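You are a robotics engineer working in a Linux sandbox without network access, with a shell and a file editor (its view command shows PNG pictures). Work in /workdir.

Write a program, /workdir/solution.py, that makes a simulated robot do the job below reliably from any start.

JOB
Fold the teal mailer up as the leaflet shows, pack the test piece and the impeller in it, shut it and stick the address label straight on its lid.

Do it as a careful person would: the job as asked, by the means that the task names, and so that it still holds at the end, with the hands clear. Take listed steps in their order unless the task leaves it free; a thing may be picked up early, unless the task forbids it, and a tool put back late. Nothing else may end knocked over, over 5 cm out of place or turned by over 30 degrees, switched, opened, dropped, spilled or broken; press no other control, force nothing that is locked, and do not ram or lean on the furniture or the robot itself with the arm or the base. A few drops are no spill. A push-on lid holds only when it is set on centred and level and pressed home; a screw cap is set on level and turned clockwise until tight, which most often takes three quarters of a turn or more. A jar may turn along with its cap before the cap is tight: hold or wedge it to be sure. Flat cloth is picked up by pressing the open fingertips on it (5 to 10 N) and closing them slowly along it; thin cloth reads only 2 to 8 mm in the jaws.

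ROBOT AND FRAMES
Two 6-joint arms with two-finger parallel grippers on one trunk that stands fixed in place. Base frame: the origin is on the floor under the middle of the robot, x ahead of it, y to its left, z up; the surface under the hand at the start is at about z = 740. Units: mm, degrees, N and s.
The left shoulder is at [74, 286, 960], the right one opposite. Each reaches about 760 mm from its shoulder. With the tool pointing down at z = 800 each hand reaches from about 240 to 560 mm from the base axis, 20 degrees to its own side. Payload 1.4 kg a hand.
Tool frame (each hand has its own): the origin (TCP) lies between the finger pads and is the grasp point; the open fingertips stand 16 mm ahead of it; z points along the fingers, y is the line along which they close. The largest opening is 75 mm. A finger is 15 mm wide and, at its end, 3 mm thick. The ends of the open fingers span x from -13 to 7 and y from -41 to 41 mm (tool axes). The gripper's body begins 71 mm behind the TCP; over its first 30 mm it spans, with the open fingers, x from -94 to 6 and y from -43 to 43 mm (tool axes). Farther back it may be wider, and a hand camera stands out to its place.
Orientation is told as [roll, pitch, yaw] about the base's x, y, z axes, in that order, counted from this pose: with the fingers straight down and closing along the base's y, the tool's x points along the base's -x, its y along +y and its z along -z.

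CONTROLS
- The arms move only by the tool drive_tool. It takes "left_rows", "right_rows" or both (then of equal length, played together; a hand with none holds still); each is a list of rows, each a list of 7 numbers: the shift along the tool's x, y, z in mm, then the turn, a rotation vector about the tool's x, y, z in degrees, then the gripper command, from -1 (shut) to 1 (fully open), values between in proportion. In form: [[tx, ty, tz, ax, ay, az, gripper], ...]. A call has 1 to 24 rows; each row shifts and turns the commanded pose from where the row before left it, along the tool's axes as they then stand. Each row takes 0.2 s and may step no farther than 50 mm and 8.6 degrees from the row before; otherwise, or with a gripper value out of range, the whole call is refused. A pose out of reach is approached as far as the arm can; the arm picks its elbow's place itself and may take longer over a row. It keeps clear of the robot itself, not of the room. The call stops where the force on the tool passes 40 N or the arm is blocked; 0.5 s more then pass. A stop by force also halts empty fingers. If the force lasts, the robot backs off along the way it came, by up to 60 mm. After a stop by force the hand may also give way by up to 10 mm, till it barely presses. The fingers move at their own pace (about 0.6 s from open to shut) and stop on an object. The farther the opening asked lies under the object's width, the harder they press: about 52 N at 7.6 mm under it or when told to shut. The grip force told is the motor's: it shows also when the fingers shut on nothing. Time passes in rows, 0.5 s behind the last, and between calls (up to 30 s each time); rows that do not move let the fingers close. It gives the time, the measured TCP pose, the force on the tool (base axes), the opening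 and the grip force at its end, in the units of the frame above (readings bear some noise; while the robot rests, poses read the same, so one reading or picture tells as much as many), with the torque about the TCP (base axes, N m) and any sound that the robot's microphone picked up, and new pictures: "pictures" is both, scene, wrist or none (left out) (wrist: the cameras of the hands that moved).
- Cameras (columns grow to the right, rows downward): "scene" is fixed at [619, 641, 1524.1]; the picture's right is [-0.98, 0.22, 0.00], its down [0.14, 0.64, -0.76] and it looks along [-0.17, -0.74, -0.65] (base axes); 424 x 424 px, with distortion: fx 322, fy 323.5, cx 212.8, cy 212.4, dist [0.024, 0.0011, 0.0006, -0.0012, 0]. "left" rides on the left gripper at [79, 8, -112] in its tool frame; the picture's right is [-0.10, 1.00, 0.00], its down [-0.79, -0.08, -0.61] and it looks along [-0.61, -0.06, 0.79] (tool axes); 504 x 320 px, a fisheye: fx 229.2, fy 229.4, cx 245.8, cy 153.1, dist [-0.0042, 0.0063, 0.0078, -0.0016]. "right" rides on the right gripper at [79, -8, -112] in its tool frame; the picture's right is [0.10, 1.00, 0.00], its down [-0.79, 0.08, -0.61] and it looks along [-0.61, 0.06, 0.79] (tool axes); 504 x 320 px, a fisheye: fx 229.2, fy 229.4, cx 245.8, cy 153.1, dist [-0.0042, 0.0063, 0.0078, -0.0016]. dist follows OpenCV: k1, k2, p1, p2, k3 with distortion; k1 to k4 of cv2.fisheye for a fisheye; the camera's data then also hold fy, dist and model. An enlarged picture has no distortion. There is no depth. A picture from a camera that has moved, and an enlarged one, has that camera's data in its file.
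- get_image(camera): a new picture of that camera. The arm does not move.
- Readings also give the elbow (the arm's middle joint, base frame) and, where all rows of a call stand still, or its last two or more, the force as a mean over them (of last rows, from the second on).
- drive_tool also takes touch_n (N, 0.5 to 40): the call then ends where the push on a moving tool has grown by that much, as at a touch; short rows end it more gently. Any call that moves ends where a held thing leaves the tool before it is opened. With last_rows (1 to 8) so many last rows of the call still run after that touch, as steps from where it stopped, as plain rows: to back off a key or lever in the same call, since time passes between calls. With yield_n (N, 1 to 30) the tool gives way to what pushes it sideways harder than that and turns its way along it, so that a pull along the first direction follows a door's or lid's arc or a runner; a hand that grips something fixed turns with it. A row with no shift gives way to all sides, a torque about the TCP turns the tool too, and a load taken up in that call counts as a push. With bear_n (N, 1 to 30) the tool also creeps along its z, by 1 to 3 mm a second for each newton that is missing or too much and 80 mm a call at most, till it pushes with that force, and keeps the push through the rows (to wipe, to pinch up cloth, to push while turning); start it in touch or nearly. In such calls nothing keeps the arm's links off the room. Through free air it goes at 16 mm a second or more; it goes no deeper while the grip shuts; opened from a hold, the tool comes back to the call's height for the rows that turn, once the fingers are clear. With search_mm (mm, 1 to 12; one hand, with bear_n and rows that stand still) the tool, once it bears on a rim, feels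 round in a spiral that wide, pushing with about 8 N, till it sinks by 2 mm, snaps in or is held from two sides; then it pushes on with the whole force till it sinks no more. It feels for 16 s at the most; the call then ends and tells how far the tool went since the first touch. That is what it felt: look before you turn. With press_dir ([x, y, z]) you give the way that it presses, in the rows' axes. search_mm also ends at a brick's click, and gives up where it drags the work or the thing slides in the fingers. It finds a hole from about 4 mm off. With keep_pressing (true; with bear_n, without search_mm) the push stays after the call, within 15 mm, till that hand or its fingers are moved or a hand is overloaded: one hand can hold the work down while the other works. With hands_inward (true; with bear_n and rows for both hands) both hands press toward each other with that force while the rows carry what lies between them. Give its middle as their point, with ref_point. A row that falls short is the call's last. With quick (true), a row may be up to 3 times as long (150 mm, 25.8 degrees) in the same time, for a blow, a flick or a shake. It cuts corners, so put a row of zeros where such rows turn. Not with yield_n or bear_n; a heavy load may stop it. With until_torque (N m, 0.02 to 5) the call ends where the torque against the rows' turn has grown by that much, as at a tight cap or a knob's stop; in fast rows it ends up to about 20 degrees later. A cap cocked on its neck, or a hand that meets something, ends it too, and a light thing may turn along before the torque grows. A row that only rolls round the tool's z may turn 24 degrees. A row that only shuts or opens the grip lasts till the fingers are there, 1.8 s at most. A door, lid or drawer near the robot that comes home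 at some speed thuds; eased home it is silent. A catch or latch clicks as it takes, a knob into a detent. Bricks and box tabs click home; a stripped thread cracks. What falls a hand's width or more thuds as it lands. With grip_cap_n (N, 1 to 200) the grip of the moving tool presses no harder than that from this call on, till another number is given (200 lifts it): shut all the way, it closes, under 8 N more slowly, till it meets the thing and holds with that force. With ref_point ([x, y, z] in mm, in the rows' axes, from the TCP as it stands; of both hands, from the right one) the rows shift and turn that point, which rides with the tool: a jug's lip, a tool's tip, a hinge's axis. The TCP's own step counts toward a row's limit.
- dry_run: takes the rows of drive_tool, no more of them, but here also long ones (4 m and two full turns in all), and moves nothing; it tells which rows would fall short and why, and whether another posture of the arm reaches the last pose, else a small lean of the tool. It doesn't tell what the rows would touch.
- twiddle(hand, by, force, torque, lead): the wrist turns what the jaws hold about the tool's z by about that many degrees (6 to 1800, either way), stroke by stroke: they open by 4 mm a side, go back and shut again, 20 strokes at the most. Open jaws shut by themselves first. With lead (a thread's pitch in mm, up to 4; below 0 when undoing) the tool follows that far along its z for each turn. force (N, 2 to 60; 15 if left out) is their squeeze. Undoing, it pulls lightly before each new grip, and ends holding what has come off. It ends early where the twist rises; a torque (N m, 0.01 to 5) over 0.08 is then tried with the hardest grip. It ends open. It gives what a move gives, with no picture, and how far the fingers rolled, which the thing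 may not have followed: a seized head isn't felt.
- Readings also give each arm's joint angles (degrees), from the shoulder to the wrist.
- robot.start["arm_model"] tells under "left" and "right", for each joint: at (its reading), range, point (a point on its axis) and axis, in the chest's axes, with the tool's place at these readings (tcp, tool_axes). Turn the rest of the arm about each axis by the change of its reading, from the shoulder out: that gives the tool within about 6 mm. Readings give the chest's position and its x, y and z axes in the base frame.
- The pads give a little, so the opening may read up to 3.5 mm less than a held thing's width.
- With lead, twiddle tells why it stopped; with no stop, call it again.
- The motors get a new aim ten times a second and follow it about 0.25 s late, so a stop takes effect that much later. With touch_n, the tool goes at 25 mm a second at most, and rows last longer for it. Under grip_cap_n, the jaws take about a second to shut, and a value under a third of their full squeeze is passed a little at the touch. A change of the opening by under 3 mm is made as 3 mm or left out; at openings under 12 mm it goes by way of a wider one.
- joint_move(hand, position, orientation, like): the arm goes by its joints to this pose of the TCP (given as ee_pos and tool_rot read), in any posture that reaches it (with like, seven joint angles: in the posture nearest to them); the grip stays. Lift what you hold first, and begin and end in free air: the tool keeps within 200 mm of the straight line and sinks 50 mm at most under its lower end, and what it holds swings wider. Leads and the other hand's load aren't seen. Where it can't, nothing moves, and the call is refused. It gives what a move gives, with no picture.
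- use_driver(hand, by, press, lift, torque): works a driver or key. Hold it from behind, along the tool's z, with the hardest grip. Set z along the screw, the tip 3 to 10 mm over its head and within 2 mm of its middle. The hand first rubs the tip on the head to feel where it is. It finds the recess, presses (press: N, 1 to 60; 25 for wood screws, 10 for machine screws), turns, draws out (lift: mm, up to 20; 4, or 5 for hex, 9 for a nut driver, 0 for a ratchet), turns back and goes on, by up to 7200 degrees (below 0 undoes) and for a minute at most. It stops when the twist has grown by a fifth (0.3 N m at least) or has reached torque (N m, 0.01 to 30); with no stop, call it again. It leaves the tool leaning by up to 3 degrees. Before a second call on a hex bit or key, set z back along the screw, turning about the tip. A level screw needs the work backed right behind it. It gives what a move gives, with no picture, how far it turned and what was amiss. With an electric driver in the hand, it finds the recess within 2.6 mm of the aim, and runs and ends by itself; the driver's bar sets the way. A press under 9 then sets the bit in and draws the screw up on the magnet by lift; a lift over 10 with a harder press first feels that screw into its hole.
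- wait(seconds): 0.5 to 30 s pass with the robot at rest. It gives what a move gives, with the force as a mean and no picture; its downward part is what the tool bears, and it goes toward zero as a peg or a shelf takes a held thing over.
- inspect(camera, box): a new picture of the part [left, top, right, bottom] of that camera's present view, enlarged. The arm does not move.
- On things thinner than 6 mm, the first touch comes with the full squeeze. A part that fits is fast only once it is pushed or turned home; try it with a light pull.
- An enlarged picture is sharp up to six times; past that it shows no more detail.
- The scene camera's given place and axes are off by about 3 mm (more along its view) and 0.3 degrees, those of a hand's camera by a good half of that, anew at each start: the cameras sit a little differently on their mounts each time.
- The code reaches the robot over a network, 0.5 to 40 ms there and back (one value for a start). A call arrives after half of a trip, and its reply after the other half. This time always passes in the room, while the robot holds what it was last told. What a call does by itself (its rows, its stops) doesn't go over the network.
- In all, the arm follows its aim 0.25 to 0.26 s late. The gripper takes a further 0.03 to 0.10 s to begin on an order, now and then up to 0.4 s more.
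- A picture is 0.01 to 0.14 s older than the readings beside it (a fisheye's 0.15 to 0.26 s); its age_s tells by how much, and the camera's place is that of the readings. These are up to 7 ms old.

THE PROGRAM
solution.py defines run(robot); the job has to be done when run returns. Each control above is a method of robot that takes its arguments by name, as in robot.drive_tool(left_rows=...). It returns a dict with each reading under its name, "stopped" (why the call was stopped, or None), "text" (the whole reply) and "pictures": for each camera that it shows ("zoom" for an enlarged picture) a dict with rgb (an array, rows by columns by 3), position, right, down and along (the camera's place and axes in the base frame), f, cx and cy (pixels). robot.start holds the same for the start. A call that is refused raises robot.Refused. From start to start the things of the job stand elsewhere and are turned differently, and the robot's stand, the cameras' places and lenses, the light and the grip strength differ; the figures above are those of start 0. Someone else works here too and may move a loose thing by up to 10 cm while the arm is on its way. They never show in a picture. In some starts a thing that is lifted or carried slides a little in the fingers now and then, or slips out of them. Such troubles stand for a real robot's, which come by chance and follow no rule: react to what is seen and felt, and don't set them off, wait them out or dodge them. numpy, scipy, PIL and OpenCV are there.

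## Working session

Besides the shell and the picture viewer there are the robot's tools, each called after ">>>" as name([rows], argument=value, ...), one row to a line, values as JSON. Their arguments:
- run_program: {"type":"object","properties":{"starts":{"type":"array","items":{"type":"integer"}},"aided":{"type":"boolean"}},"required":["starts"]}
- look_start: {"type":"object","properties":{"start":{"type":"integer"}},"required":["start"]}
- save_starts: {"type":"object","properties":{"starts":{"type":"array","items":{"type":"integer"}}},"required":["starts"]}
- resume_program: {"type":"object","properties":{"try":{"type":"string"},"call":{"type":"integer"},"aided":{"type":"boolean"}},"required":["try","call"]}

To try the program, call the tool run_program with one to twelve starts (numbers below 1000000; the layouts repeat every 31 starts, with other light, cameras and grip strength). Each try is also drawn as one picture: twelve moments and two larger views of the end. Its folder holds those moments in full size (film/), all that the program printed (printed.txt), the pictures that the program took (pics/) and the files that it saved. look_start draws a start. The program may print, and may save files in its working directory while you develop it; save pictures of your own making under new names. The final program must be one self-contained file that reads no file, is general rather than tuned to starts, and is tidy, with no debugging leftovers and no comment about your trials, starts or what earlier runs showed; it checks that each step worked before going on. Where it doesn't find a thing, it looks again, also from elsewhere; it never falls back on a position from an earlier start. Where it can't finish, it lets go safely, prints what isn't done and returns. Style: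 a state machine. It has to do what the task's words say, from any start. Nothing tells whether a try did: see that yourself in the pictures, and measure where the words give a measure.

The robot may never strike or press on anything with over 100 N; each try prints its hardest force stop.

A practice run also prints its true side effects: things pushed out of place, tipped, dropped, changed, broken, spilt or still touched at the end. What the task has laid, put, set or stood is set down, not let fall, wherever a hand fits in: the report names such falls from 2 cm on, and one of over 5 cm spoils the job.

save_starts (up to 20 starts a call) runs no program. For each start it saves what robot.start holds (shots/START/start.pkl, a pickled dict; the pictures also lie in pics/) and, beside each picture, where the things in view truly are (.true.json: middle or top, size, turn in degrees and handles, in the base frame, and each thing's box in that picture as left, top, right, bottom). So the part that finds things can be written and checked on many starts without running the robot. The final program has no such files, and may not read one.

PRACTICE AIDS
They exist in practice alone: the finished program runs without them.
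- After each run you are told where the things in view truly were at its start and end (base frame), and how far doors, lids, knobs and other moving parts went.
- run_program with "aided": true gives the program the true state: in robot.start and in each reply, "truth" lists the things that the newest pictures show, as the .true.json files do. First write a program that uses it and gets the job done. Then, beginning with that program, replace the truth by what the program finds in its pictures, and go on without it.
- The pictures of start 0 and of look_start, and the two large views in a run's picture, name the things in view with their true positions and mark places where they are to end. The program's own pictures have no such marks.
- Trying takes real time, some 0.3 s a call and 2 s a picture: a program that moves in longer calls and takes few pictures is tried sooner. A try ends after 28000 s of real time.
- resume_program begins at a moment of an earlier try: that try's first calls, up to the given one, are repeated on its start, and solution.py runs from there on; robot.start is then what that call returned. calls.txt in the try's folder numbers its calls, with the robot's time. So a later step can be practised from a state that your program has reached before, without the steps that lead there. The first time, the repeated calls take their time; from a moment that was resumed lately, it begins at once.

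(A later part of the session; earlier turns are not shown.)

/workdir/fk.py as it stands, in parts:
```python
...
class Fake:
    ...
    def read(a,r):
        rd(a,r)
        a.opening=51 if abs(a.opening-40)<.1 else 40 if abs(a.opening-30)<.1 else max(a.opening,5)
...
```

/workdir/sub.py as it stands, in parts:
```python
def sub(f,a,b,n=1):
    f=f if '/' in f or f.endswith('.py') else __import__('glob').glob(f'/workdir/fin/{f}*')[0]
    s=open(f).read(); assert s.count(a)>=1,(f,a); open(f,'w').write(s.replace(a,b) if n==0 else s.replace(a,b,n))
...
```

```bash
cd /workdir && cat fin/d_mot.py fin/y_run.py
```

```text
# ------------------------------------------------------------------ motion

STIFFNESS = np.array([80, 80, 80, 10, 10, 10.0])            # N m per radian
FRICTION = np.array([0.25, 0.85, 0.55, 0.6, 0.6, 0.36])     # how far a moving joint trails its aim
PLAY = np.array([0.15, 0.05, 0, 0.03, 0.05, 0.03])
FLEX = np.array([0.15, 0.06, 0.1, 0.06, 0.075, 0.09])       # share of a joint's give that its motor misses
GAZE = unit([-0.28, 0, 1])                                  # middle of a hand camera's free view, in tool axes


class Way:
    """Where the tool's point 'at' is to be, with the opening of the jaws and the load to exert there."""

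    def __init__(self, tip, R, gap=None, force=NOUGHT, at=(1, 0, 16), torque=NOUGHT):
        self.tip, self.R, self.gap, self.force, self.at, self.torque = tip, R, gap, force, np.array(at), torque
        self.p = tip - R @ at

    def but(self, shift=0, **changes):
        kept = dict(tip=self.tip + shift, R=self.R, force=self.force, at=self.at, torque=self.torque)
        return Way(**{**kept, **changes})

    def free(self, shift=0, gap=None):
        return Way(self.tip + shift, self.R, gap, at=self.at)

    def back(self, distance, gap=None):
        return self.free(-distance * self.R[:, 2], gap)

    def jaws(self, gap, rows=3):
        """Stay here while the jaws go to that opening."""
        return [self.but(gap=gap)] * rows

    def toward(self, goal, share):
        start = self.p + self.R @ goal.at
        return Way(start + (goal.tip - start) * share,
                   self.R @ from_vector(to_vector(self.R.T @ goal.R) * share), at=goal.at)

    def wrench(self):
        return np.r_[self.force, np.cross(self.R @ self.at, self.force) / 1000 + self.torque]


def finger(R, direction, gap):
    """The tip of the finger that lies toward that direction, in tool axes."""
    return 1, np.sign(np.dot(R[:, 1], direction)) * gap / 2, 16


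class Arm:
    """One arm's readings, its last command, and a model of its soft joints."""

    def __init__(self, name, start):
        self.name, self.error, self.slip = name, np.zeros(18), np.zeros(6)
        self.read(start)
        self.command, self.gap, self.load = self.reading, min(self.opening, 75), np.zeros((0, 4))
        self.halt()
        picture, (p, R) = start['pictures'][name], self.reading
        self.eye, self.eye_axes = (picture['position'] - p) @ R, R.T @ camera_axes(picture)

    def read(self, reply):
        turn = Rotation.from_euler('xyz', reply[self.name + '_tool_rot'], degrees=True).as_matrix()
        self.reading = np.array(reply[self.name + '_ee_pos']), turn * [-1, 1, -1]
        self.opening = reply[self.name + '_finger_gap']

    def halt(self):
        """Stay here, with no push."""
        self.way, self.step = Way(*self.pose(), at=NOUGHT), (self.angles(), np.zeros(6), self.gap)

    def strain(self):
        """The motors' angles, and how far they fall short of their aim beyond friction."""
        q = inverse(self.name, *self.reading)
        return q, inverse(self.name, *self.command) - q - FRICTION * self.slip

    def angles(self):
        q, short = self.strain()
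        return q - PLAY * self.slip - FLEX * short

    def pose(self):
        return true_pose(self.name, self.angles(), self.error)

    def tip(self):
        p, R = self.pose()
        return p + R @ self.way.at

    def camera(self, q, error):
        p, R = true_pose(self.name, q, error)
        turn = R @ from_vector(error[15:])
        return p + R @ error[12:15] + turn @ self.eye, turn @ self.eye_axes

    def tip_jacobian(self):
        J = jacobian(self.name, self.strain()[0])
        return J[:3] + np.cross(J[3:].T, self.reading[1] @ self.way.at / 1000).T

    def push(self):
        """The force that the fingertip exerts."""
        return np.linalg.lstsq(self.tip_jacobian().T / (STIFFNESS * np.radians(FRICTION))[:, None],
                               self.strain()[1] / FRICTION, rcond=None)[0]

    def give(self, direction):
        """By how many mm the fingertip yields to each newton along that direction."""
        return 1000 * np.sum((direction @ self.tip_jacobian()) ** 2 * (1 + FLEX) / STIFFNESS)

    def ease(self, way):
        return margin(true_inverse(self.name, way.p, way.R, self.error))

    def joints(self, way):
        """Joint angles for a way point; near a limit of the wrist the tool leans and its tip stays."""
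        R = way.R
        for _ in range(8):
            q = true_inverse(self.name, way.tip - R @ way.at, R, self.error)
            if q is None or margin(q) > 3:
                break
            R = true_pose(self.name, np.clip(q, JOINT_LOW + 4, JOINT_HIGH - 4), self.error)[1]
        if margin(q) < 0.5 or norm(to_vector(R.T @ way.R)) > 20:
            raise Snag(f'the {self.name} hand cannot reach {way.tip.round()}')
        return q

    def balls(self, q, gap):
        """Centres and radii of the arm and of what it carries."""
        centres, radii = bulk(self.name, q, gap, self.error)
        if len(self.load):
            p, R = true_pose(self.name, q, self.error)
            return np.vstack([centres, self.load[:, :3] @ R.T + p]), np.r_[radii, self.load[:, 3]]
        return centres, radii

    def leeway(self, way):
        """How far a way point is from where the robot, going by its own readings, keeps the arm off the trunk."""
        centres, radii = bulk(self.name, self.joints(way), way.gap, np.zeros(18))
        return np.min(ROOM['trunk'].distance(centres) - radii) - 6

    def rows(self, steps):
        """Rows that lead the joints through (angles, wrench, gap) steps, allowing for friction and give."""
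        rows, before = [], self.angles_wanted
        for q, wrench, gap in steps:
            self.slip = np.clip(self.slip + (q - before) / 0.15, -1, 1)
            lead = np.degrees(jacobian(self.name, q).T @ wrench / STIFFNESS) * (1 + FLEX)
            aim = np.clip(q + (FRICTION + PLAY) * self.slip + lead, JOINT_LOW + 0.5, JOINT_HIGH - 0.5)
            (p, R), (next_p, next_R) = self.command, chain(self.name, aim)[:2]
            shift, turn = (next_p - p) @ R, to_vector(R.T @ next_R)
            share = 1 / max(1, norm(shift) / 49.9, norm(turn) / 8.55)
            rows.append([*map(float, np.r_[shift, turn] * share), float(gap / 37.5 - 1)])
            self.command, before = (p + R @ shift * share, R @ from_vector(turn * share)), q
        self.angles_wanted, self.step = before, steps[-1]
        return rows


class Rig:
    """Moves both arms and takes pictures; things holds what the arms have to keep clear of."""

    def __init__(self, robot):
        self.robot, self.arms = robot, {hand: Arm(hand, robot.start) for hand in SIDE}
        self.scene = {key: value for key, value in robot.start['pictures']['scene'].items() if key != 'rgb'}
        self.scene_error, self.things, self.spare, self.heard = np.zeros(6), dict(ROOM), 45, ''
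        self.chance, self.clock = np.random.default_rng(0), 0

    def call(self, name, **arguments):
        try:
            reply = getattr(self.robot, name)(**arguments)
        except self.robot.Refused as refusal:
            raise Snag(f'{name} was refused: {refusal}')
        self.clock = reply.get('time_s', self.clock)
        if 'left_ee_pos' in reply:
            for arm in self.arms.values():
                arm.read(reply)
        self.heard += str(reply.get('heard', ''))
        return reply

    def wait(self, seconds):
        self.call('wait', seconds=seconds)

    def settle(self):
        """Wait till the arms have stopped swinging."""
        for _ in range(6):
            before = [arm.reading[0] for arm in self.arms.values()]
            self.wait(0.5)
            if max(norm(arm.reading[0] - p) for arm, p in zip(self.arms.values(), before)) < 1:
                break

    def regain(self):
        """A stop leaves both commands unknown; a touch felt at rest sets that of the idle arm to its reading."""
        self.wait(0.5)
        for hand, arm in self.arms.items():
            creep = [0, 0, -0.3, 0, 0, 0, arm.step[2] / 37.5 - 1]
            self.call('drive_tool', touch_n=0.5, **{hand + '_rows': [creep] * 20})
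        for arm in self.arms.values():
            arm.command, arm.slip = arm.reading, np.zeros(6)
            arm.angles_wanted = arm.angles()

    def play(self, steps, **options):
        """Drive the hands through their steps. Card that springs out of the jaws stops a call, but does no harm."""
        done, count = 0, len(next(iter(steps.values())))
        while done < count:
            reply = self.call('drive_tool', **options, **{
                hand + '_rows': self.arms[hand].rows(steps[hand][done:done + 24]) for hand in steps})
            trouble = reply['stopped'] or ' '.join(str(reply[key]) for key in reply if 'reach' in key)
            if not trouble:
                done += 24
                continue
            done = min(done + int([*re.findall(r'row (\d+)', trouble), 1][0]), count) - 1
            for hand in steps:
                self.arms[hand].step = steps[hand][done]
            self.regain()
            if 'left the tool' not in trouble:
                for arm in map(self.arms.get, steps):
                    arm.gap = arm.step[2]
                    arm.halt()
                raise Snag(trouble.split(' (the readings')[0])
            for hand, arm in self.arms.items():
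                if hand not in steps and arm.step[1].any():
                    self.play({hand: [arm.step] * 2})

    def go(self, paths, step=20, turn=5, **options):
        """Move each hand straight from way point to way point; the hands pass theirs together."""
        ways = {hand: self.arms[hand].way for hand in paths}
        gaps = {hand: self.arms[hand].gap for hand in paths}
        steps = {hand: [] for hand in paths}
        for i in range(max(map(len, paths.values()))):
            legs = {hand: (ways[hand], path[min(i, len(path) - 1)]) for hand, path in paths.items()}
            count = int(0.99 + max(max(0.1, norm(b.p - a.p) / step, norm(to_vector(a.R.T @ b.R)) / turn
                                       + norm(b.force - a.force) / 5 + norm(b.torque - a.torque))
                                   for a, b in legs.values()))
            for hand, (a, b) in legs.items():
                ways[hand], gaps[hand] = b, gaps[hand] if b.gap is None else b.gap
                steps[hand] += [(self.arms[hand].joints(a.toward(b, share)),
                                 a.wrench() * (1 - share) + b.wrench() * share, gaps[hand])
                                for share in np.arange(1, count + 1) / count]
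        for hand in paths:
            arm = self.arms[hand]
            arm.angles_wanted, arm.way, arm.gap = arm.joints(arm.way), ways[hand], gaps[hand]
        self.play(steps, **options)

    def press_on(self, hand, direction, goal, limit):
        """Raise the push along direction, up to limit, till the fingertip has come as far as goal."""
        arm = self.arms[hand]
        for _ in range(3):
            short, push = direction @ (goal - arm.tip()), direction @ arm.way.force
            if short < 0.7 or push > limit - 0.5:
                break
            more = min(1.2 * short / arm.give(direction), limit - push)
            self.go({hand: [arm.way.but(force=arm.way.force + more * direction)]})

    def clearances(self, hand, postures, gap, ignore=()):
        """For each posture, the distance to the nearest thing; also the centres of the arm's balls."""
        arm, other = self.arms[hand], self.arms[OTHER[hand]]
        centres, radii = (np.array(v) for v in zip(*(arm.balls(q, gap) for q in postures)))
        points, (others, sizes) = centres.reshape(-1, 3), other.balls(other.angles(), other.gap)
        nearest = np.min([thing.distance(points) for name, thing in self.things.items() if name not in ignore], 0)
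        if other.name not in ignore:
            nearest = np.minimum(nearest, (cdist(points, others) - sizes).min(1))
        return (nearest.reshape(radii.shape) - radii)[:, 8:].min(1), centres

    def clearance(self, hand, way, ignore=()):
        """The room round a hand at that way point; below 0 if it is blocked or out of reach."""
        arm = self.arms[hand]
        if arm.ease(way) < 3:
            return -99
        return self.clearances(hand, [arm.joints(way)], arm.gap if way.gap is None else way.gap, ignore)[0][0]

    def apart(self, **ways):
        """The room between the arms with the hands at those way points."""
        (a, size_a), (b, size_b) = (arm.balls(arm.joints(ways[hand]), 0) for hand, arm in self.arms.items())
        return np.min(cdist(a, b) - size_a[:, None] - size_b)

    def route(self, hand, start, goal, gap):
        """Postures, a row apart, that lead from start to goal clear of everything."""
        ends, places = self.clearances(hand, [start, goal], gap)
        best, best_slack = None, -np.inf
        for attempt in range(120):
            size = attempt ** 0.5
            detour = size * (self.chance.normal(size=(2, 6)) * [2, 2, 2, 3, 3, 3] + [0, -2.5, -1.5, 2, 0, 0])
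            corners = [start, *np.clip([start, goal] + detour, JOINT_LOW + 5, JOINT_HIGH - 5), goal]
            postures = []
            for a, b in zip(corners, corners[1:]) if attempt else [(start, goal)]:
                poses = [chain(hand, q) for q in np.linspace(a, b, 5)]
                rows = max(abs(b - a).max() / 8, *(4 * max(norm(v[0] - u[0]) / 45, norm(to_vector(u[1].T @ v[1])) / 7.5)
                                                   for u, v in zip(poses, poses[1:])))
                paces = np.convolve(np.ones(int(rows) + 1), np.ones(3))
                postures += list(a + np.outer(np.cumsum(paces) / paces.sum(), b - a))
            room, centres = self.clearances(hand, postures, gap)
            away = norm(centres[:, None] - places, axis=-1)[..., -32:].mean(-1)
            slack = np.min(room - np.minimum(self.spare, (ends - 1 + 0.15 * away).min(1)))
            if slack > best_slack:
                best, best_slack = postures, slack
            if slack >= 0:
                break
        if best_slack < -0.6 * self.spare:
            raise Snag(f'the {hand} arm finds no free way')
        return best

    def travel(self, hand, way):
        """Go to a way point through free air."""
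        arm = self.arms[hand]
        start, gap = arm.joints(arm.way), arm.gap if way.gap is None else way.gap
        postures = self.route(hand, start, arm.joints(way), max(gap, arm.gap))
        arm.angles_wanted, arm.way, arm.gap = start, way, gap
        self.play({hand: [(q, np.zeros(6), gap) for q in postures]})
        if norm(arm.tip() - way.tip) > 18:
            self.settle()
        if norm(arm.tip() - way.tip) > 18:
            self.regain()
            self.go({name: [each.way.but()] for name, each in self.arms.items()})

    def viewing(self, hand, target, R, distance):
        """The way point from which the hand's camera has target in the middle of its free view."""
        return Way(target - distance * R @ GAZE, R, 0, at=self.arms[hand].eye)

    def face(self, hand, target, heading, pitch, distance):
        """Bring an empty hand's camera to look at target, as nearly along heading and pitch as it can."""
        arm, wanted = self.arms[hand], pointing(heading, pitch, 0)[:, 2]
        here, options = arm.angles(), []
        for turn, tilt, roll, far in itertools.product(
                range(-75, 76, 15), range(-30, 31, 15), range(0, 360, 45), (distance, distance + 70)):
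            way = self.viewing(hand, target, pointing(heading + turn, pitch + tilt, roll), far)
            q = true_inverse(hand, way.p, way.R, arm.error)
            if margin(q) > 6:
                cost = 60 * norm(way.R @ GAZE - wanted) + 0.1 * abs(q - here).max() + 0.15 * far
                options.append((cost, len(options), way))
        for _, _, way in sorted(options):
            if self.clearance(hand, way) > self.spare + 10:
                return self.travel(hand, way)
        raise Snag(f'the {hand} camera finds no place to look from')

    def scene_camera(self, picture, error):
        return picture['position'] + error[:3], from_vector(error[3:]) @ camera_axes(picture)

    def view(self, camera, target=None, radius=290):
        """A new picture; that of the scene camera is enlarged round target, if one is given."""
        if target is None or camera != 'scene':
            picture = self.call('get_image', camera=camera)['pictures'][camera]
        else:
            p = (target - self.scene['position']) @ camera_axes(self.scene)
            half = np.clip(self.scene['f'] * radius / p[2], 36, 211)
            centre = np.clip(project(self.scene, p), half, 2 * self.scene['cx'] - half - 4)
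            box = np.r_[centre - half, centre + half].astype(int).tolist()
            picture = self.call('inspect', camera='scene', box=box)['pictures']['zoom']
        own = self.arms.get(camera)
        view = View(picture, *(own.camera(own.angles(), own.error) if own else
                               self.scene_camera(picture, self.scene_error)))
        for arm in self.arms.values():
            view.hide_gripper(*arm.pose(), arm.opening, 3)
            if arm is not own:
                centres, radii = arm.balls(arm.angles(), arm.opening)
                view.hide_balls(centres[:80], radii[:80])
        return view


# ------------------------------------------------------- the state machine

# After a snag both hands let go and the state is tried again, or its fallback once the mailer has been looked over.
# A holder that still has the mailer may keep it; then the work goes on from retry.
Step = collections.namedtuple('Step', 'aim fallback holder retry', defaults=[None] * 3)

TRIES = 6           # for each state
PATIENCE = 1500     # seconds, after which nothing is tried again

STATES = {
    ('calibrate',): Step('calibrate on the flat mailer'),
    ('find_things',): Step('find the parts and the label'),
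    ('park',): Step('move the parts out of the way'),
    ('lay_out',): Step('lay the flat mailer out'),
    ('take_front',): Step('take the front wall', ('lay_out',)),
    ('crease_back',): Step('fold the back wall up', ('take_front',), 'left'),
    ('bring_round',): Step('fold the front wall up', ('take_front',)),
    ('take',): Step('hold the front wall upright', ('take',)),
    ('fold_ears', -1): Step('turn the left ears in', ('take',), 'right'),
    ('clasp',): Step('hold the left ears', ('take',), 'right', ('fold_ears', -1)),
    ('fold_ears', 1): Step('turn the right ears in', ('take',), 'left'),
    ('close_side', 1): Step('roll the right wall', ('take',), 'left', ('fold_ears', 1)),
    ('hand_over',): Step('hold the right wall', ('hand_over',)),
    ('close_side', -1): Step('roll the left wall', ('hand_over',), 'right'),
    ('bring_near',): Step('bring the mailer near', ('hand_over',)),
    ('pack', 'test piece'): Step('pack the test piece'),
    ('pack', 'impeller'): Step('pack the impeller'),
    ('fold_wings',): Step('turn the wings in', ('fold_wings',)),
    ('fold_flap',): Step('turn the flap in', ('fold_wings',), 'right'),
    ('shut',): Step('shut the lid', ('fold_wings',)),
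    ('turn',): Step('turn the mailer', ('turn',)),
    ('peel',): Step('peel the label off'),
    ('aim_label',): Step('bring the label over the lid', ('peel',)),
    ('stick',): Step('lay the label on the lid', ('smooth',)),
    ('smooth',): Step('press the label on straight'),
}


def machine(job, state):
    order, snags, unsure = list(STATES), collections.Counter(), False
    following = dict(zip(order, order[1:]))
    while state and snags[state] < TRIES:
        step, ways = STATES[state], {hand: arm.way for hand, arm in job.arms.items()}
        try:
            if unsure:
                job.rethink()
                unsure = False
            jump = getattr(job, state[0])(*state[1:])
            snags[state] += bool(jump)
            state = jump or following.get(state)
        except (Snag, ValueError, ArithmeticError, cv2.error) as snag:
            print(f'Trying to {step.aim}: {snag}')
            snags[state] += 1 if job.clock < PATIENCE else TRIES
            if step.holder and snags[state] in range(1, TRIES, 2) and job.holds(step.holder):
                job.let_go(OTHER[step.holder])
                with contextlib.suppress(Snag):
                    job.go({step.holder: [ways[step.holder].but()]})
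                state = step.retry or state
            else:
                job.let_go(*SIDE)
                if snags[state] < TRIES:
                    state, unsure = step.fallback or state, bool(step.fallback)
    job.finish()
    if state:
        print('Not done:', ', '.join(STATES[left].aim for left in order[order.index(state):]))


def run(robot):
    machine(Job(robot), ('calibrate',))
```

```bash
cd /workdir && cat fin/h_job.py fin/c_x_find.py
```

```text
# ------------------------------------------------- the job: getting ready

PARTS = ('test piece', 'impeller')
PLACE = dict(x=8, y=8, yaw=4)
PRESS_SPOTS = [*itertools.product((-55, 0, 55), (-90, -20, 40, 100, 180, 255)), (-200, 0), (200, 0),
               *itertools.product((-115, 115), (-85, 0, 85, 180))]
SEARCH = {'left': [(420, 260), (290, 190), (560, 260), (420, 400), (420, 90), (280, 380), (600, 420), (600, 90),
                   (280, 20), (450, 540)],
          'right': [(400, -380), (280, -380), (520, -380), (420, -240), (400, -500), (280, -240), (560, -240)]}


class Preparing(Rig):
    """Calibrates, finds the things, and lays the flat mailer where both hands can work on it."""

    def __init__(self, robot):
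        super().__init__(robot)
        self.last_seen, self.packed, self.edge, self.views = {}, set(), None, []
        self.tried = collections.Counter()

    @property
    def mailer(self):
        return self.things['mailer']

    @mailer.setter
    def mailer(self, mailer):
        self.things['mailer'] = mailer

    def suppose(self, **state):
        self.mailer = self.mailer.but(**state)

    def aside(self, hand):
        """Take a hand to that resting place in which it hides less of the table from the scene camera."""
        arm, eye = self.arms[hand], self.scene['position']
        sights = np.array([unit([x, y, TABLE] - eye) for x in range(250, 651, 50) for y in range(-250, 301, 50)])

        def hidden(way):
            centres, radii = arm.balls(arm.joints(way), 0)
            return np.any(norm(np.cross(sights[:, None], centres - eye), axis=-1) < radii, 1).sum() // 8

        self.travel(hand, min((Way(np.array([x, y * SIDE[hand], z]), pointing(heading * SIDE[hand], 80, 180), 0)
                               for x, y, z, heading in ((320, 400, 970, 0), (200, 560, 940, 62))), key=hidden))

    def look(self, hand, target, heading, pitch, distance):
        self.face(hand, target, heading, pitch, distance)
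        self.settle()
        return self.view(hand)

    def measure(self, sigma, *cameras, least=0.3):
        """Fit the mailer to new pictures; if it is not in place, it is looked for farther round."""
        self.settle()
        self.views = views = [self.view(camera, self.mailer.point(0, 30, 40)) for camera in cameras]
        mailer, _, seen = fit(self.mailer, views, sigma)
        if seen < least + 0.2:
            moved = fit(self.mailer, views, dict(x=50, y=50, yaw=20))[0]
            mailer, _, seen = max((mailer, 0, seen), fit(moved, views, sigma), key=lambda result: result[2])
        if seen < least:
            raise Snag('the mailer is not as it should be')
        self.mailer = mailer

    def rather(self, *states):
        """Whether the last pictures agree better with one of those other states."""
        cost = overlap(self.mailer, self.views)
        return min(cost(self.mailer.but(**state)) for state in states) < cost(self.mailer)

    def reconsider(self, *groups):
        """Take from each group of states the one that agrees best with the last pictures, if it clearly does."""
        cost = overlap(self.mailer, self.views)
        for states in groups:
            best = min((self.mailer.but(**state) for state in states), key=cost)
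            if cost(best) < cost(self.mailer) - 250:
                self.mailer = best

    def spot_blank(self):
        """Find the flat mailer, wherever it lies: with the scene camera, or else with that of a hand."""
        for hand in SIDE:
            self.aside(hand)
        for camera, y in (('scene', 0), ('left', 80), ('right', -80), ('left', 240)):
            if camera == 'scene':
                view = self.view(camera)
            else:
                view = self.look(camera, np.array([450, y, TABLE]), -30 * SIDE[camera], 65, 470)
                self.aside(camera)
            blank, seen = find_blank(view)
            if seen > 0.65 and view.hidden[view.silhouette(blank) > 0].mean() < 0.55:
                return blank
        raise Snag('the flat mailer is not to be seen')

    def calibrate(self):
        self.things['feeder'] = Block((0, -900, 0), (900, -100, FEEDER_TOP))
        self.mailer, pictures = self.spot_blank(), {hand: [] for hand in SIDE}
        scene_view = self.view('scene', self.mailer.point(*BLANK_MIDDLE))
        for hand in SIDE:
            for way in calibration_ways(self, hand, self.mailer):
                with contextlib.suppress(Snag):
                    self.travel(hand, way)
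                    self.settle()
                    pictures[hand].append((self.arms[hand].angles(), self.view(hand)))
            self.aside(hand)
        blank = self.spot_blank()
        if max(norm(blank.point(0, y, 0) - self.mailer.point(0, y, 0)) for y in (-120, 280)) > 8:
            raise Snag('the mailer was moved')
        self.mailer, miss = calibrate(self, self.mailer, pictures, scene_view)
        if miss > 1.2:
            raise Snag('the pictures do not agree')
        self.spare = 20

    def seek(self, name, last=None):
        """Look at place after place; what is glimpsed counts once a close look finds it there again."""
        hand = 'right' if name == 'label' else 'left'
        finder = find_label if name == 'label' else functools.partial(find_part, name=name)
        for x, y, *_ in [last] * (last is not None) + SEARCH[hand]:
            with contextlib.suppress(Snag):
                found, sure = finder(self.look(hand, np.array([x, y, TABLE]), 0, 80, 350))
                for heading in (20, -20):
                    if sure < 0.3:
                        break
                    glimpsed = found
                    found, sure = finder(self.look(hand, glimpsed.origin, heading, 82, 235))
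                    if sure > 0.5 and norm(found.origin - glimpsed.origin) < 15:
                        return found
        raise Snag(f'the {name} is not to be found')

    def find_feeder(self, last=None):
        self.things['label'] = label = self.seek('label', last)
        self.things['feeder'] = Block((-61, -22, -75), (61, 96, 1), label.origin, label['yaw'])
        self.edge = max(label.point(x, y, 0)[1] for x in (-60, 60) for y in (-21, 95))

    def find_things(self):
        self.find_feeder()
        self.aside('right')
        for name in PARTS:
            self.part(name)

    def part(self, name):
        if name not in self.things:
            self.things[name] = self.seek(name, self.last_seen.get(name))
        return self.things[name]

    def creasing_place(self):
        return Mailer(x=415, y=np.clip(self.edge + 365, 110, 198), yaw=180)

    def folding_place(self):
        return Mailer(x=420, y=np.clip(self.edge + 325, 55, 182), yaw=-90)

    def packing_place(self):
        return Mailer(x=400, y=np.clip(self.edge + 265, 55, 122), yaw=-90)

    def turning_place(self):
        return np.array([465, max(self.edge + 300, 60), TABLE])

    def grips(self, name, pitches, rolls):
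        """The ways in which the left hand can take a part, the best first."""
        part = self.part(name)
        headings = part.yaw + np.arange(0, 360, 90 if name == 'test piece' else 15)
        rated = []
        for heading, pitch, roll in itertools.product(headings, pitches, rolls):
            way = Way(part.origin + 5 * EZ, pointing(heading, pitch, roll), 75)
            room = min(self.clearance('left', way, (name, 'mailer', 'table')), self.clearance('left', way.back(100, 75)) - 8)
            if room > 6:
                room = min(room, *(self.arms['left'].leeway(way.back(back, 75)) - 7 for back in (0, 35, 70)))
            if room > 6:
                rated.append((min(room, 25) + 0.3 * min(self.arms['left'].ease(way), 30), way))
        return [way for _, way in sorted(rated, key=lambda entry: -entry[0])]

    def pick(self, name, way):
        """Take a part, if it still lies where it was seen."""
        arm = self.arms['left']
        self.travel('left', way.back(100, 75))
        self.last_seen[name] = self.things.pop(name).origin
        self.settle()
        part, sure = find_part(self.view('left'), name)
        if sure < 0.3 or norm(part.origin - self.last_seen[name]) > 22:
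            raise Snag(f'the {name} is no longer there')
        self.go({'left': [way.back(25), way.back(8), way, *way.jaws(40), way.free(50 * EZ)]})
        if not 44 < arm.opening < 57:
            raise Snag(f'the {name} is not in the jaws')
        arm.load = np.array([[0, 0, 12, 30]])

    def put(self, name, approach, way, gap, retreat):
        """Set the part in the left hand down."""
        arm = self.arms['left']
        self.travel('left', approach[0])
        if arm.opening > 44:
            self.go({'left': [*approach[1:], way.free(10 * EZ), way, way.but(force=-2 * EZ)]})
        if arm.opening < 44:
            raise Snag(f'the {name} has slipped out')
        arm.load = arm.load[:0]
        self.go({'left': [*way.jaws(gap), *retreat]})

    def in_the_way(self, place):
        return (norm(place - self.turning_place()) < 320 or place[1] < self.folding_place()['y'] + 300
                or place[0] < 545 and place[1] < self.creasing_place()['y'] + 330)

    def room_round(self, name, place):
        """The distance from a place on the table to the nearest thing but that part."""
        return min(thing.distance(place[None] + 10 * EZ)[0]
                   for other, thing in self.things.items() if other not in (name, 'table'))

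    def parking_spot(self, name, pitch, roll):
        """A way point over bare table beyond the room that the folding needs, or None."""
        arm = self.arms['left']
        for x, y in sorted(itertools.product(range(370, 680, 30), range(350, 620, 30)),
                           key=lambda xy: xy[1] + 0.3 * abs(xy[0] - 560)):
            spot, heading = np.array([x, y, TABLE]), bearing('left', (x, y))
            ways = [Way(spot + 5 * EZ, pointing(heading + turn, pitch, roll), 75) for turn in (0, 90, -90, 180)]
            ways = [way for way in ways if min(arm.ease(way), arm.ease(way.back(80)), arm.ease(way.free(50 * EZ))) > 6
                    and self.clearance('left', way, (name, 'mailer', 'table')) > 20]
            if (ways and not self.in_the_way(spot) and self.room_round(name, spot) > 75
                    and arm.ease(Way(spot + 40 * rot(EZ, heading) @ EX, pointing(heading, 62, 180))) > 6
                    and is_bare(self.look('left', spot, heading, 70, 280), spot)):
                return ways[0].free(), Part(spot, heading)

    def move_away(self, name):
        """Set a part down out of the way; tells whether it could be taken."""
        styles = itertools.product((62, 76, 90, 50), (180, 0))
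        for pitch, roll in sorted(styles, key=lambda style: self.tried[name, style] // 2):
            grips = self.grips(name, [pitch], [roll])
            spot = grips and self.parking_spot(name, pitch, roll)
            if spot:
                way, parked = spot
                self.tried[name, (pitch, roll)] += 1
                self.pick(name, grips[0])
                self.put(name, [way.free(50 * EZ)], way, 75, [way.back(80)])
                self.things[name] = parked
                return True

    def drag(self, name):
        """Draw a part that the jaws cannot get round into the open, under the fingertips."""
        place = self.part(name).origin
        goal = max((place + rot(EZ, heading) @ EX * 75 for heading in range(0, 360, 15)),
                   key=lambda spot: min(self.room_round(name, spot), 90) - 0.3 * norm(spot - [450, 350, TABLE]))
        for pitch, turn, roll in itertools.product((80, 62, 45, 38, 28, 100), (0, 40, -40, 80, -80), (180, 90, 270)):
            start, end = (Way(spot + 18 * EZ, pointing(bearing('left', place) + turn, pitch, roll), 0)
                          for spot in (place, goal))
            if min(self.clearance('left', way.free(up * EZ, 0), (name, 'easel'))
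                   for way in (start, end) for up in (0, 45)) > 5:
                self.travel('left', start.free(45 * EZ, 0))
                self.last_seen[name] = goal
                del self.things[name]
                self.go({'left': [*(start.but(force=-push * EZ) for push in np.linspace(0, 4, 7)),
                                  end.but(force=2 * unit(goal - place) - 4 * EZ), end, end.free(45 * EZ)]}, step=7)
                return
        raise Snag(f'the {name} cannot be reached')

    def park(self):
        """Leave the loose parts out of the way, and where the left hand can take them for packing."""
        loose = [name for name in PARTS if name not in self.packed]
        for _ in range(6):
            amiss = [name for name in loose if self.in_the_way(self.part(name).origin) or not self.grips(name, [62], [180])]
            if not amiss:
                return
            if not any(map(self.move_away, amiss)):
                self.drag(amiss[0])
        raise Snag('the parts cannot be moved out of the way')

    def slides(self, goal):
        """Rows of places along which the flat mailer may be slid next, the most useful first."""
        blank, middle = self.mailer, self.mailer.point(*BLANK_MIDDLE)
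        turn = wrap(goal['yaw'] - blank['yaw'])
        moves = [(goal.point(*BLANK_MIDDLE) - middle, turn)] * int(abs(turn) < 40)
        moves += [(self.turning_place() - middle, np.clip(turn, -most, most)) for most in (80, 50, 25, 0)]
        moves += [(rot(EZ, heading) @ EX * 70, 0) for heading in (90, 60, 120, 30, 150)]
        things = [thing for name, thing in self.things.items() if name in ('easel', 'feeder', *PARTS)]
        for (shift, turn), share in itertools.product(moves, (1, 0.5)):
            places = []
            for part in np.linspace(0, share, 7):
                yaw = blank['yaw'] + part * turn
                x, y, _ = middle + part * shift - rot(EZ, yaw) @ BLANK_MIDDLE
                places.append(blank.but(x=x, y=y, yaw=yaw))
            room = np.array([[thing.distance(rim_points(place, EZ * 2000)).min() for thing in things] for place in places])
            if norm(shift) + 3 * abs(turn) > 14 and np.all(room >= np.minimum(room[0] - 1, 25)):
                yield places

    def pressing(self, places):
        """Way points for the fingertips of both hands that lead the flat mailer along those places, or None."""
        options = {hand: [] for hand in SIDE}
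        for (hand, arm), spot in itertools.product(self.arms.items(), PRESS_SPOTS):
            tips = np.array([place.point(*spot, 3) for place in places])
            outward = np.diff(tips, axis=0) @ rot(EZ, bearing(hand, tips[3])) @ EX
            # A leaning fingertip digs in when it is pushed forward.
            for R in [pointing(10 * SIDE[hand], 89, 180), pointing(bearing(hand, tips[3]), 68, 180)][:1 + (outward.max() < 2)]:
                ways = [Way(tip, R, 0) for tip in tips]
                if all(way.tip[0] > 325 and min(arm.ease(way), arm.ease(way.free(35 * EZ))) > 8 and arm.joints(way)[2] > 42
                       and self.clearance(hand, way, ('mailer', 'table', OTHER[hand])) > 15 for way in ways[::2]):
                    options[hand].append(ways)
                    break
        pairs = [(min(norm(a.tip - b.tip) for a, b in zip(*pair)), dict(zip(SIDE, pair)))
                 for pair in itertools.product(*options.values())]
        for span, stroke in sorted(pairs, key=lambda pair: abs(pair[0] - 300)):
            if span > 160 and all(self.apart(left=a, right=b) > 25 for a, b in zip(*stroke.values())):
                return stroke

    def gather(self, ways):
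        """Bring both hands to their way points, in whichever order leaves them a free way."""
        if self.apart(left=ways['left'], right=self.arms['right'].way) < 35:
            self.aside('right')
        try:
            for hand in SIDE:
                self.travel(hand, ways[hand])
        except Snag:
            self.aside('left')
            for hand in reversed(SIDE):
                self.travel(hand, ways[hand])

    def lay_out(self):
        """Slide and turn the flat mailer under the fingertips till its front wall is at the left hand."""
        if self.mailer['back'] > 30:
            return
        goal = self.creasing_place()
        for _ in range(12):
            self.face('left', self.mailer.point(*BLANK_MIDDLE), -40, 75, 340)
            try:
                self.measure(dict(x=20, y=20, yaw=10), 'left', 'scene', least=0.65)
            except Snag:
                self.mailer = self.spot_blank()
                continue
            if norm(self.mailer.origin - goal.origin) < 16 and abs(wrap(self.mailer['yaw'] - goal['yaw'])) < 6:
                return
            places, stroke = next((found for places in self.slides(goal) for found in [(places, self.pressing(places))]
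                                   if found[1]), (None, None))
            if not stroke:
                break
            self.gather({hand: ways[0].free(35 * EZ, 0) for hand, ways in stroke.items()})
            paths = {}
            for hand, ways in stroke.items():
                moves = np.gradient([way.tip for way in ways], axis=0)
                pulls = 3.5 * moves / np.maximum(norm(moves, axis=1, keepdims=True), 4) - 5 * EZ
                paths[hand] = [ways[0].free(6 * EZ), ways[0], ways[0].but(force=-5 * EZ),
                               *(way.but(force=pull) for way, pull in zip(ways, pulls)),
                               ways[-1].but(force=-5 * EZ), ways[-1], ways[-1].free(35 * EZ)]
            self.go(paths, step=12)
            self.mailer = places[-1]
        raise Snag('the flat mailer cannot be brought to its place')

    def let_go(self, *hands):
        """Ease off, set down what is carried, open the jaws and draw those hands back."""
        for hand, arm in zip(hands, map(self.arms.get, hands)):
            here = Way(*arm.pose(), at=NOUGHT)
            with contextlib.suppress(Snag):
                if len(arm.load) and arm.opening > 44:
                    here = here.free(EZ * min(TABLE + 22 - here.p[2], 0))
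                    self.go({hand: [here]}, touch_n=12)
            arm.load, here = arm.load[:0], Way(*arm.pose(), at=NOUGHT)
            with contextlib.suppress(Snag):
                self.go({hand: [here, *here.jaws(min(arm.opening + 22, 75))]}, grip_cap_n=200)
        for hand, arm in zip(hands, map(self.arms.get, hands)):
            for way in (arm.way.back(70), arm.way.back(35), arm.way.free(50 * EZ), arm.way.free(40 * (EX + EZ))):
                with contextlib.suppress(Snag):
                    self.go({hand: [way]})
                    break


class Part(Block):
    """The test piece or the impeller."""

    def __init__(self, place, yaw=0):
        super().__init__((-26, -26, 0), (26, 26, 18), np.array([place[0], place[1], TABLE]), yaw)


def ring(inner, outer, step):
    """A kernel that takes the mean between two radii."""
    line = np.arange(-int(outer / step), int(outer / step) + 1) * step
    radius = np.hypot(*np.meshgrid(line, line))
    inside = ((radius >= inner) & (radius <= outer)).astype('f4')
    return inside / inside.sum()


def table_tones(plan):
    """Where a plan has the table's hue, and how much warmer and brighter it is than the table nearby."""
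    red, green, blue = np.moveaxis(plan.rgb + 5, -1, 0)
    warmth, bright = (red - blue) / (red + blue), np.log(red + green + blue)
    bare = (plan.seen & (warmth > 0.03) & (warmth < 0.16)).astype('f4')
    nearby = cv2.GaussianBlur(bare, (0, 0), 25) + 1e-6
    return bare, *(image - cv2.GaussianBlur(image * bare, (0, 0), 25) / nearby for image in (warmth, bright))


def is_bare(view, place, radius=52):
    plan = Plan(view, TABLE, *((middle - radius, middle + radius) for middle in place[:2]), 2.5)
    bare, _, brighter = table_tones(plan)
    return np.mean(bare * (abs(brighter) < 0.35)) > 0.93


def find_part(view, name):
    """Where that part seems to be, and how sure that is, from 0 to 1."""
    plan = Plan(view, TABLE + 10, (110, 850), (-150, 720), 2.5)
    bare, warmer, brighter = table_tones(plan)
    teal = plan.draw(view.evidence('teal')) > -0.9
    if name == 'impeller':
        mark = np.clip((warmer - 0.06) / 0.1, 0, 1)
    else:
        mark = np.clip(np.maximum(-warmer / 0.04, brighter / 0.25) - 0.4, 0, 1) * (brighter > -0.55) * (warmer < 0.03) * ~teal

    def mean(image, inner, outer):
        return cv2.filter2D((image * plan.seen).astype('f4'), -1, ring(inner, outer, plan.step))

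    score = (mean(mark, 0, 27) - mean(mark, 40, 54)) * np.minimum(mean((bare > 0) | teal, 40, 54) / 0.7, 1)
    score *= mean(1, 0, 38) > 0.98
    place = plan.peak(cv2.GaussianBlur(score, (0, 0), 1.5))
    if name == 'impeller':
        return Part(place), score.max()

    def contrast(x):
        """The step in colour across the sides of a square."""
        sides = np.array([(26 + depth, along, 0) for depth in (-3, 3) for along in range(-21, 22, 6)])
        pixels = view.pixels(place + [x[0], x[1], 0] + np.array([sides @ rot(EZ, -x[2] - 90 * k) for k in range(4)]))
        colour = np.log(np.stack([view.sample(view.rgb[..., c], pixels) for c in (0, 2)]) + 5)
        red_step, blue_step = (colour[..., :8] - colour[..., 8:])
        return -np.sqrt(np.minimum(abs(blue_step) + 3 * np.maximum(blue_step - red_step, 0), 0.7).mean(1)).mean() ** 2

    x, cost = min((descend(contrast, np.array([0, 0, yaw]), [3, 3, 6], 2) for yaw in range(0, 90, 15)),
                  key=lambda trial: trial[1])
    return Part(place + [x[0], x[1], 0], x[2]), score.max() * min(-cost / 0.3, 1)


FEEDER_TOP = TABLE + 75


def find_label(view):
    """The label on its feeder, and how sure that is, from 0 to 1."""
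    plan = Plan(view, FEEDER_TOP, (140, 760), (-680, 0), 4.0)
    grey = np.log(plan.rgb.max(2) + 5).astype('f4')
    shade = cv2.dilate(cv2.blur(grey * plan.seen, (3, 3)), np.ones((41, 41))) - grey
    tint = abs(np.log((plan.rgb[..., 0] + 5) / (plan.rgb[..., 2] + 5)))
    dark = np.clip((shade - 0.5) / 0.33, 0, 1) * plan.seen * (tint < 0.35)
    light = np.clip((0.65 - shade) / 0.2, 0, 1) * plan.seen * (tint < 0.14)
    x, y = np.meshgrid(*[np.arange(-108, 109, plan.step)] * 2, indexing='ij')
    best = -np.inf, None
    for yaw in range(0, 360, 8):
        c, s = cs(yaw)
        across, along, score = c * x + s * y, c * y - s * x, 1
        for image, (left, right, near, far) in ((light, (-28, 28, -14, 43)), (dark, (-56, -34, -8, 48)),
                                                (dark, (34, 56, -8, 48)), (dark, (-56, 56, 50, 86))):
            patch = ((left < across) & (across < right) & (near < along) & (along < far)).astype('f4')
            score = score * cv2.filter2D(image.astype('f4'), -1, patch / patch.sum())
        if score.max() > best[0]:
            best = score.max(), Label(**dict(zip('xyz', plan.peak(score))), yaw=wrap(yaw))
    return fit(best[1], [view], dict(x=5, y=5, yaw=4), search=False)[0], best[0]
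```

```bash
cd /workdir && cat mk.py fka.sh lc.sh t3.py; cat fin/b_card.py
```

```text
"""mk.py [final | stop=STATE] [RUN[,RUN]:STATE]"""
import sys,glob,pickle,base64,zlib
src=''.join(open(f).read() for f in sorted(glob.glob('/workdir/fin/[a-y]_*.py')))
inject=[]; stop=None; res=None; slow=[]; cams=['scene']
def build(stop,res): return src+f'\nSTOP={stop!r}\nRESUME={res!r}\nSLOW={slow!r}\nCAMS={cams!r}\nINJECT={inject!r}\n'+open('/workdir/dev_tail.py').read()
if 'final' in sys.argv: out=src
else:
    exec(compile(build(None,None),'solution.py','exec'),{'__name__':'sol'})
    for a in sys.argv[1:]:
        if a.startswith('stop='): stop=a[5:]
        elif a.startswith('slow='): slow=a[5:].split(',')
        elif a.startswith('inject='): inject=a[7:].split(',')
        elif a.startswith('cams='): cams=a[5:].split(',')
        else:
            runs,key=a.split(':'); res=(key.split('>')[-1],[])
            for run in runs.split(','):
                d=sorted(glob.glob(f'/workdir/runs/{run}*'))[0]; blob=pickle.load(open(d+'/marks.pkl','rb'))[key.split('>')[0]]
                res[1].append(base64.b64encode(zlib.compress(blob)).decode()); print('resume',d.split('/')[-1],'call',pickle.loads(blob)[0])
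    out=build(stop,res)
compile(out,'solution.py','exec'); open('/workdir/solution.py','w').write(out); print(len(out.split('\n')),'lines')
#!/bin/bash
# fka.sh N N N
cd /workdir; echo "$@" | tr ' ' '\n' | xargs -P 2 -I{} sh -c 'OMP_NUM_THREADS=1 OPENBLAS_NUM_THREADS=1 timeout 500 python3 fk.py {} > /tmp/fk_{}.txt 2>&1'; for i in "$@"; do grep -vE "put.*left table|heard" /tmp/fk_$i.txt | cut -c1-450 | head -${L:-6}; done
#!/bin/bash
# compact log: lc.sh RUN FROMSTATE [n] ; drops the settled wall angles
sed -n "/== $2/,\$p" $(ls -d /workdir/runs/$1* | head -1)/log.txt | grep -v "let_go" | sed -E 's/ (fE|bE|outer|top|inner)[+-]=90(\/[0-9]+)?//g; s/ [fb]=(89|90|91)(\/(89|90|91))?( |$)/ /g; s/ [fb]=(89|90|91)(\/(89|90|91))?( |$)/ /g; s/  */ /g; s/\[ /[/g; s/^\[[0-9]+ [0-9]+s\] //; s/ tilt 0//' | cut -c1-${W:-150} | head -${3:-60}
exec(open('ld.py').read())
data=pickle.load(open('labelset.pkl','rb')); good=[]; bad=[]; fp=[]
for name,s,c,yaw in data:
    v=sview(s); T=Label(x=c[0],y=c[1],z=815,yaw=yaw)
    px=v.pixels(np.array([T.point(x,y,0) for x in (-56,56) for y in (-14,86)])); vis=np.all((px>0)&(px<[504,320]))
    L,sc=find_label(v); e=norm(L.origin-T.origin); a=abs(wrap(L['yaw']-yaw))
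    if e<14 and a<5: good.append((round(float(sc),2),name[-3:],norm(v.eye-c)<275))
    elif vis: bad.append((name[-3:],round(float(sc),2),round(e),round(a),round(norm(v.eye-c))))
    else: fp.append(round(float(sc),2))
print(len(good),'close min',sorted(g[:2] for g in good if g[2])[:5],'far min',sorted(g[:2] for g in good if not g[2])[:5]); print('bad',bad); print('fp',sorted(fp))
# ------------------------------------------------------- mailer and label

SIGN = {1: '+', -1: '-'}
HAND = {1: 'right', -1: 'left'}


class Panel:
    """A flat piece, hinged to its parent along a line through hinge."""

    def __init__(self, corners, parent=None, hinge=(0, 0), axis=EX):
        self.parent, self.hinge, self.axis = parent, np.array([*hinge, 1.5]), axis
        corners = np.array(corners, float)
        sides = np.roll(corners, -1, 0) - corners
        rim = [(a + side * k / count, side / count) for a, side in zip(corners, sides)
               for count in [int(norm(side) / 7) + 1] for k in range(count)]
        self.rim, self.along = (np.pad(np.array(v), ((0, 0), (0, 1))) for v in zip(*rim))
        hull = cv2.convexHull(corners.astype('f4'))[:, 0]
        self.normals = np.array([unit([dy, -dx]) for dx, dy in np.roll(hull, -1, 0) - hull])
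        self.offsets = np.sum(hull * self.normals, 1)


def mirrored(half):
    return half + [(-x, y) for x, y in half[::-1]]


def mailer_panels():
    panels = {
        'floor': Panel(mirrored([(93.3, -56.5), (93.3, 56.5)])),
        'front': Panel(mirrored([(2, -109.6), (6, -111.2), (9.5, -115), (11, -120.1), (91, -120.1), (91, -56.5)]),
                       'floor', (0, -56.5), -EX),
        'back': Panel(mirrored([(91, 56.5), (91, 119.5)]), 'floor', (0, 56.5)),
        'lid': Panel(mirrored([(83.5, 119.5), (83.5, 229)]), 'back', (0, 119.5)),
        'flap': Panel(mirrored([(78, 229), (78, 265.5), (76.4, 273.7), (71.9, 280.7), (64.5, 285.9), (56, 287.6)]),
                      'lid', (0, 229))}
    ear = [(90, 60), (139.5, 60), (143.3, 64), (143.3, 102), (119, 116), (90, 118.3)]
    inner = [(225.5, 17), (227, 18), (227, 41), (225.5, 42), (225.5, 51), (163.1, 54)]
    wing = [(82.2, 123), (95, 125.4), (100.3, 127.8), (109.5, 134.2), (118.5, 143.1), (130, 158.3),
            (137, 169.5), (137, 204.5), (82.2, 224)]
    for s, sign in SIGN.items():
        for name, parent, crease, corners in (
                ('front ear', 'front', 90, [(x, -y) for x, y in ear[::-1]]),
                ('back ear', 'back', 90, ear),
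                ('outer', 'floor', 93.3, [(93.3, -58.4), (156.3, -58.4), (156.3, 58.4), (93.3, 58.4)]),
                ('top', 'outer' + sign, 156.3, [(156.3, -56), (163.1, -54), (163.1, 54), (156.3, 56)]),
                ('inner', 'top' + sign, 163.1, [(x, -y) for x, y in inner[::-1]] + inner),
                ('wing', 'lid', 82.2, wing)):
            panels[name + sign] = Panel([(s * x, y) for x, y in corners[::s]], parent, (s * crease, 0), -s * EY)
    return panels


class Sheet:
    """Hinged panels; the state holds the place of the first and the angle of each other one."""
    panels, thickness = {}, 0

    def __init__(self, **state):
        self.state = {**dict.fromkeys(['x', 'y', 'yaw', 'pitch', 'roll', *self.panels], 0.0), 'z': TABLE, **state}

    def __getitem__(self, name):
        return self.state[name]

    def but(self, **state):
        return type(self)(**{**self.state, **state})

    @property
    def origin(self):
        return np.array([self['x'], self['y'], self['z']])

    @property
    def axes(self):
        return rot(EZ, self['yaw']) @ rot(EX, self['pitch']) @ rot(EY, self['roll'])

    def point(self, *p):
        return self.origin + self.axes @ p

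    def frames(self):
        """For each panel, the turn and shift from the flat pattern into the room."""
        out = {}
        for name, panel in self.panels.items():
            R, t = out[panel.parent] if panel.parent else (self.axes, self.origin)
            fold = rot(panel.axis, self[name])
            out[name] = R @ fold, t + R @ (panel.hinge - fold @ panel.hinge)
        return out

    def rims(self, eye):
        """For each panel, points round the face turned to eye, and the steps between them."""
        return [(panel.rim @ R.T + t + R[:, 2] * self.thickness * (np.dot(eye - t, R[:, 2]) > 1.5), panel.along @ R.T)
                for panel, (R, t) in zip(self.panels.values(), self.frames().values())]

    def distance(self, points):
        nearest = np.full(len(points), np.inf)
        for panel, (R, t) in zip(self.panels.values(), self.frames().values()):
            p = (points - t) @ R
            beyond = np.maximum((p[:, :2] @ panel.normals.T - panel.offsets).max(1), 0)
            nearest = np.minimum(nearest, np.hypot(beyond, p[:, 2] - 1.5) - 1.5)
        return nearest


class Mailer(Sheet):
    panels, thickness, colour = mailer_panels(), 3, 'teal'

    def aimed(self, side, heading, pitch, roll):
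        """Tool axes for the hand at that side; heading 0 is toward the lid, 90 toward the middle."""
        return pointing(self['yaw'] + 90 + side * heading, pitch, -side * roll)


class Label(Sheet):
    """The barcode end, which overhangs the feeder, is at y = -45."""
    panels, colour = {'label': Panel(mirrored([(30, -45), (30, 45)]))}, 'white'


def crease_moment(angle, length):
    """What it takes to hold a fresh crease at that angle."""
    return 3.6e-5 * length * np.clip(max(13, 0.48 * angle), 0, max(angle, 0))
```

```bash
cd /workdir && cat sub.py && cp -r fin fin_bak_1 && python3 - <<'E'
exec(open('sub.py').read())
sub('c_x','''        across, along, score = c * x + s * y, c * y - s * x, 1
        for image, (left, right, near, far) in ((light, (-28, 28, -14, 43)), (dark, (-56, -34, -8, 48)),
                                                (dark, (34, 56, -8, 48)), (dark, (-56, 56, 50, 86))):
            patch = ((left < across) & (across < right) & (near < along) & (along < far)).astype('f4')
            score = score * cv2.filter2D(image.astype('f4'), -1, patch / patch.sum())
''','''        across, along = c * x + s * y, c * y - s * x

        def mean(image, left, right, near, far):
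            patch = ((left < across) & (across < right) & (near < along) & (along < far)).astype('f4')
            return cv2.filter2D(image.astype('f4'), -1, patch / patch.sum())

        barcode_is_lighter = np.clip((mean(shade, -28, 28, 50, 80) - mean(shade, -28, 28, -43, -16)) / 0.2, 0, 1)
        score = (mean(light, -28, 28, -14, 43) * mean(dark, -56, -34, -8, 48) * mean(dark, 34, 56, -8, 48)
                 * mean(dark, -56, 56, 50, 86) * barcode_is_lighter)
''')
E
python3 mk.py; time python3 t3.py; grep -n "def inverse" -A32 fin/a_geo.py
```

```text
def sub(f,a,b,n=1):
    f=f if '/' in f or f.endswith('.py') else __import__('glob').glob(f'/workdir/fin/{f}*')[0]
    s=open(f).read(); assert s.count(a)>=1,(f,a); open(f,'w').write(s.replace(a,b) if n==0 else s.replace(a,b,n))
def cut(f,a,b,new):
    """replace from a up to (not including) b"""
    f=f if '/' in f or f.endswith('.py') else __import__('glob').glob(f'/workdir/fin/{f}*')[0]
    s=open(f).read(); i=s.index(a); j=s.index(b,i+1) if b else len(s); open(f,'w').write(s[:i]+new+s[j:])
2357 lines
87 close min [(0.51, 't65'), (0.63, 't98'), (0.64, '113'), (0.65, '112'), (0.65, 't98')] far min [(0.35, '103'), (0.36, '119'), (0.55, '123'), (0.58, '103'), (0.58, '118')]
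bad [('t38', 0.28, 348, 117, 386), ('t38', 0.52, 373, 61, 461), ('t38', 0.52, 433, 53, 465), ('t38', 0.43, 390, 80, 527), ('t58', 0.02, 42, 10, 346), ('t58', 0.27, 348, 116, 427), ('t73', 0.22, 14, 18, 317), ('t73', 0.4, 249, 83, 373), ('101', 0.88, 3, 179, 291), ('101', 0.17, 332, 88, 346), ('101', 0.56, 9, 152, 337), ('105', 0.19, 5, 177, 338), ('105', 0.28, 442, 133, 415), ('106', 0.01, 329, 133, 337), ('106', 0.09, 333, 149, 408), ('106', 0.76, 296, 156, 299), ('106', 0.15, 347, 149, 407), ('107', 0.62, 6, 178, 332), ('135', 0.17, 18, 17, 315), ('135', 0.3, 246, 82, 372), ('t93', 0.0, 260, 180, 330), ('t93', 0.34, 508, 140, 392), ('110', 0.17, 28, 13, 296), ('110', 0.05, 386, 166, 344), ('110', 0.22, 7, 142, 344), ('111', 0.33, 188, 31, 347), ('111', 0.98, 3, 177, 512), ('111', 0.3, 334, 119, 340), ('112', 0.81, 7, 179, 309), ('112', 0.83, 7, 180, 277), ('117', 0.7, 4, 178, 238)]
fp [0.0, 0.0, 0.01, 0.3, 0.35, 0.44, 0.52, 0.67, 0.73, 0.77]
147:def inverse(hand, p, R):
148-    """Joint angles for a pose of the TCP, or None beyond the arm's length."""
149-    s = SIDE[hand]
150-    x, y, z = p - R @ [44, 0, 166.3] - [60, 300 * s, 960]
151-    heading = np.degrees(np.arctan2(y, x))
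152-    R = rot(EZ, -heading) @ R
153-    yaw = np.degrees(np.arcsin(np.clip(R[1, 2], -1, 1)))
154-    pitch = wrap(np.degrees(np.arctan2(-R[2, 2], R[0, 2])) - 90) + 90
155-    across = (rot(EY, pitch) @ rot(EZ, yaw)).T @ R[:, 0]
156-    roll = np.degrees(np.arctan2(across[1], -across[2]))
157-    r, z = np.hypot(x, y) - 20 - 74 * cs(pitch)[0], z + 74 * cs(pitch)[1]
158-    upper, fore = 264, np.hypot(245, 60)
159-    cosine = (r * r + z * z - upper ** 2 - fore ** 2) / (2 * upper * fore)
160-    if abs(cosine) > 1:
161-        return None
162-    bend = np.arccos(cosine)
163-    shoulder = np.degrees(np.arctan2(r, z) - np.arctan2(fore * np.sin(bend), upper + fore * cosine))
164-    elbow = np.degrees(bend + np.arctan2(60, 245))
165-    return np.array([-s * heading, shoulder, elbow, pitch - shoulder - elbow + 90, 90 + s * yaw, -s * roll])
166-
167-
168-def margin(q):
169-    """Degrees to the nearest joint limit."""
170-    return -99.0 if q is None else min(np.min(q - JOINT_LOW), np.min(JOINT_HIGH - q))
171-
172-
173-def true_pose(hand, q, error):
174-    """Where the tool is, given the errors of the joints' zeros and of the arm's mount."""
175-    p, R = chain(hand, q + error[:6])[:2]
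176-    foot, lean = np.array([60, 300 * SIDE[hand], 900]), from_vector(error[9:12])
177-    return lean @ (p - foot) + foot + error[6:9], lean @ R
178-
179-
real	2m10.075s
user	2m9.614s
sys	0m0.151s
```

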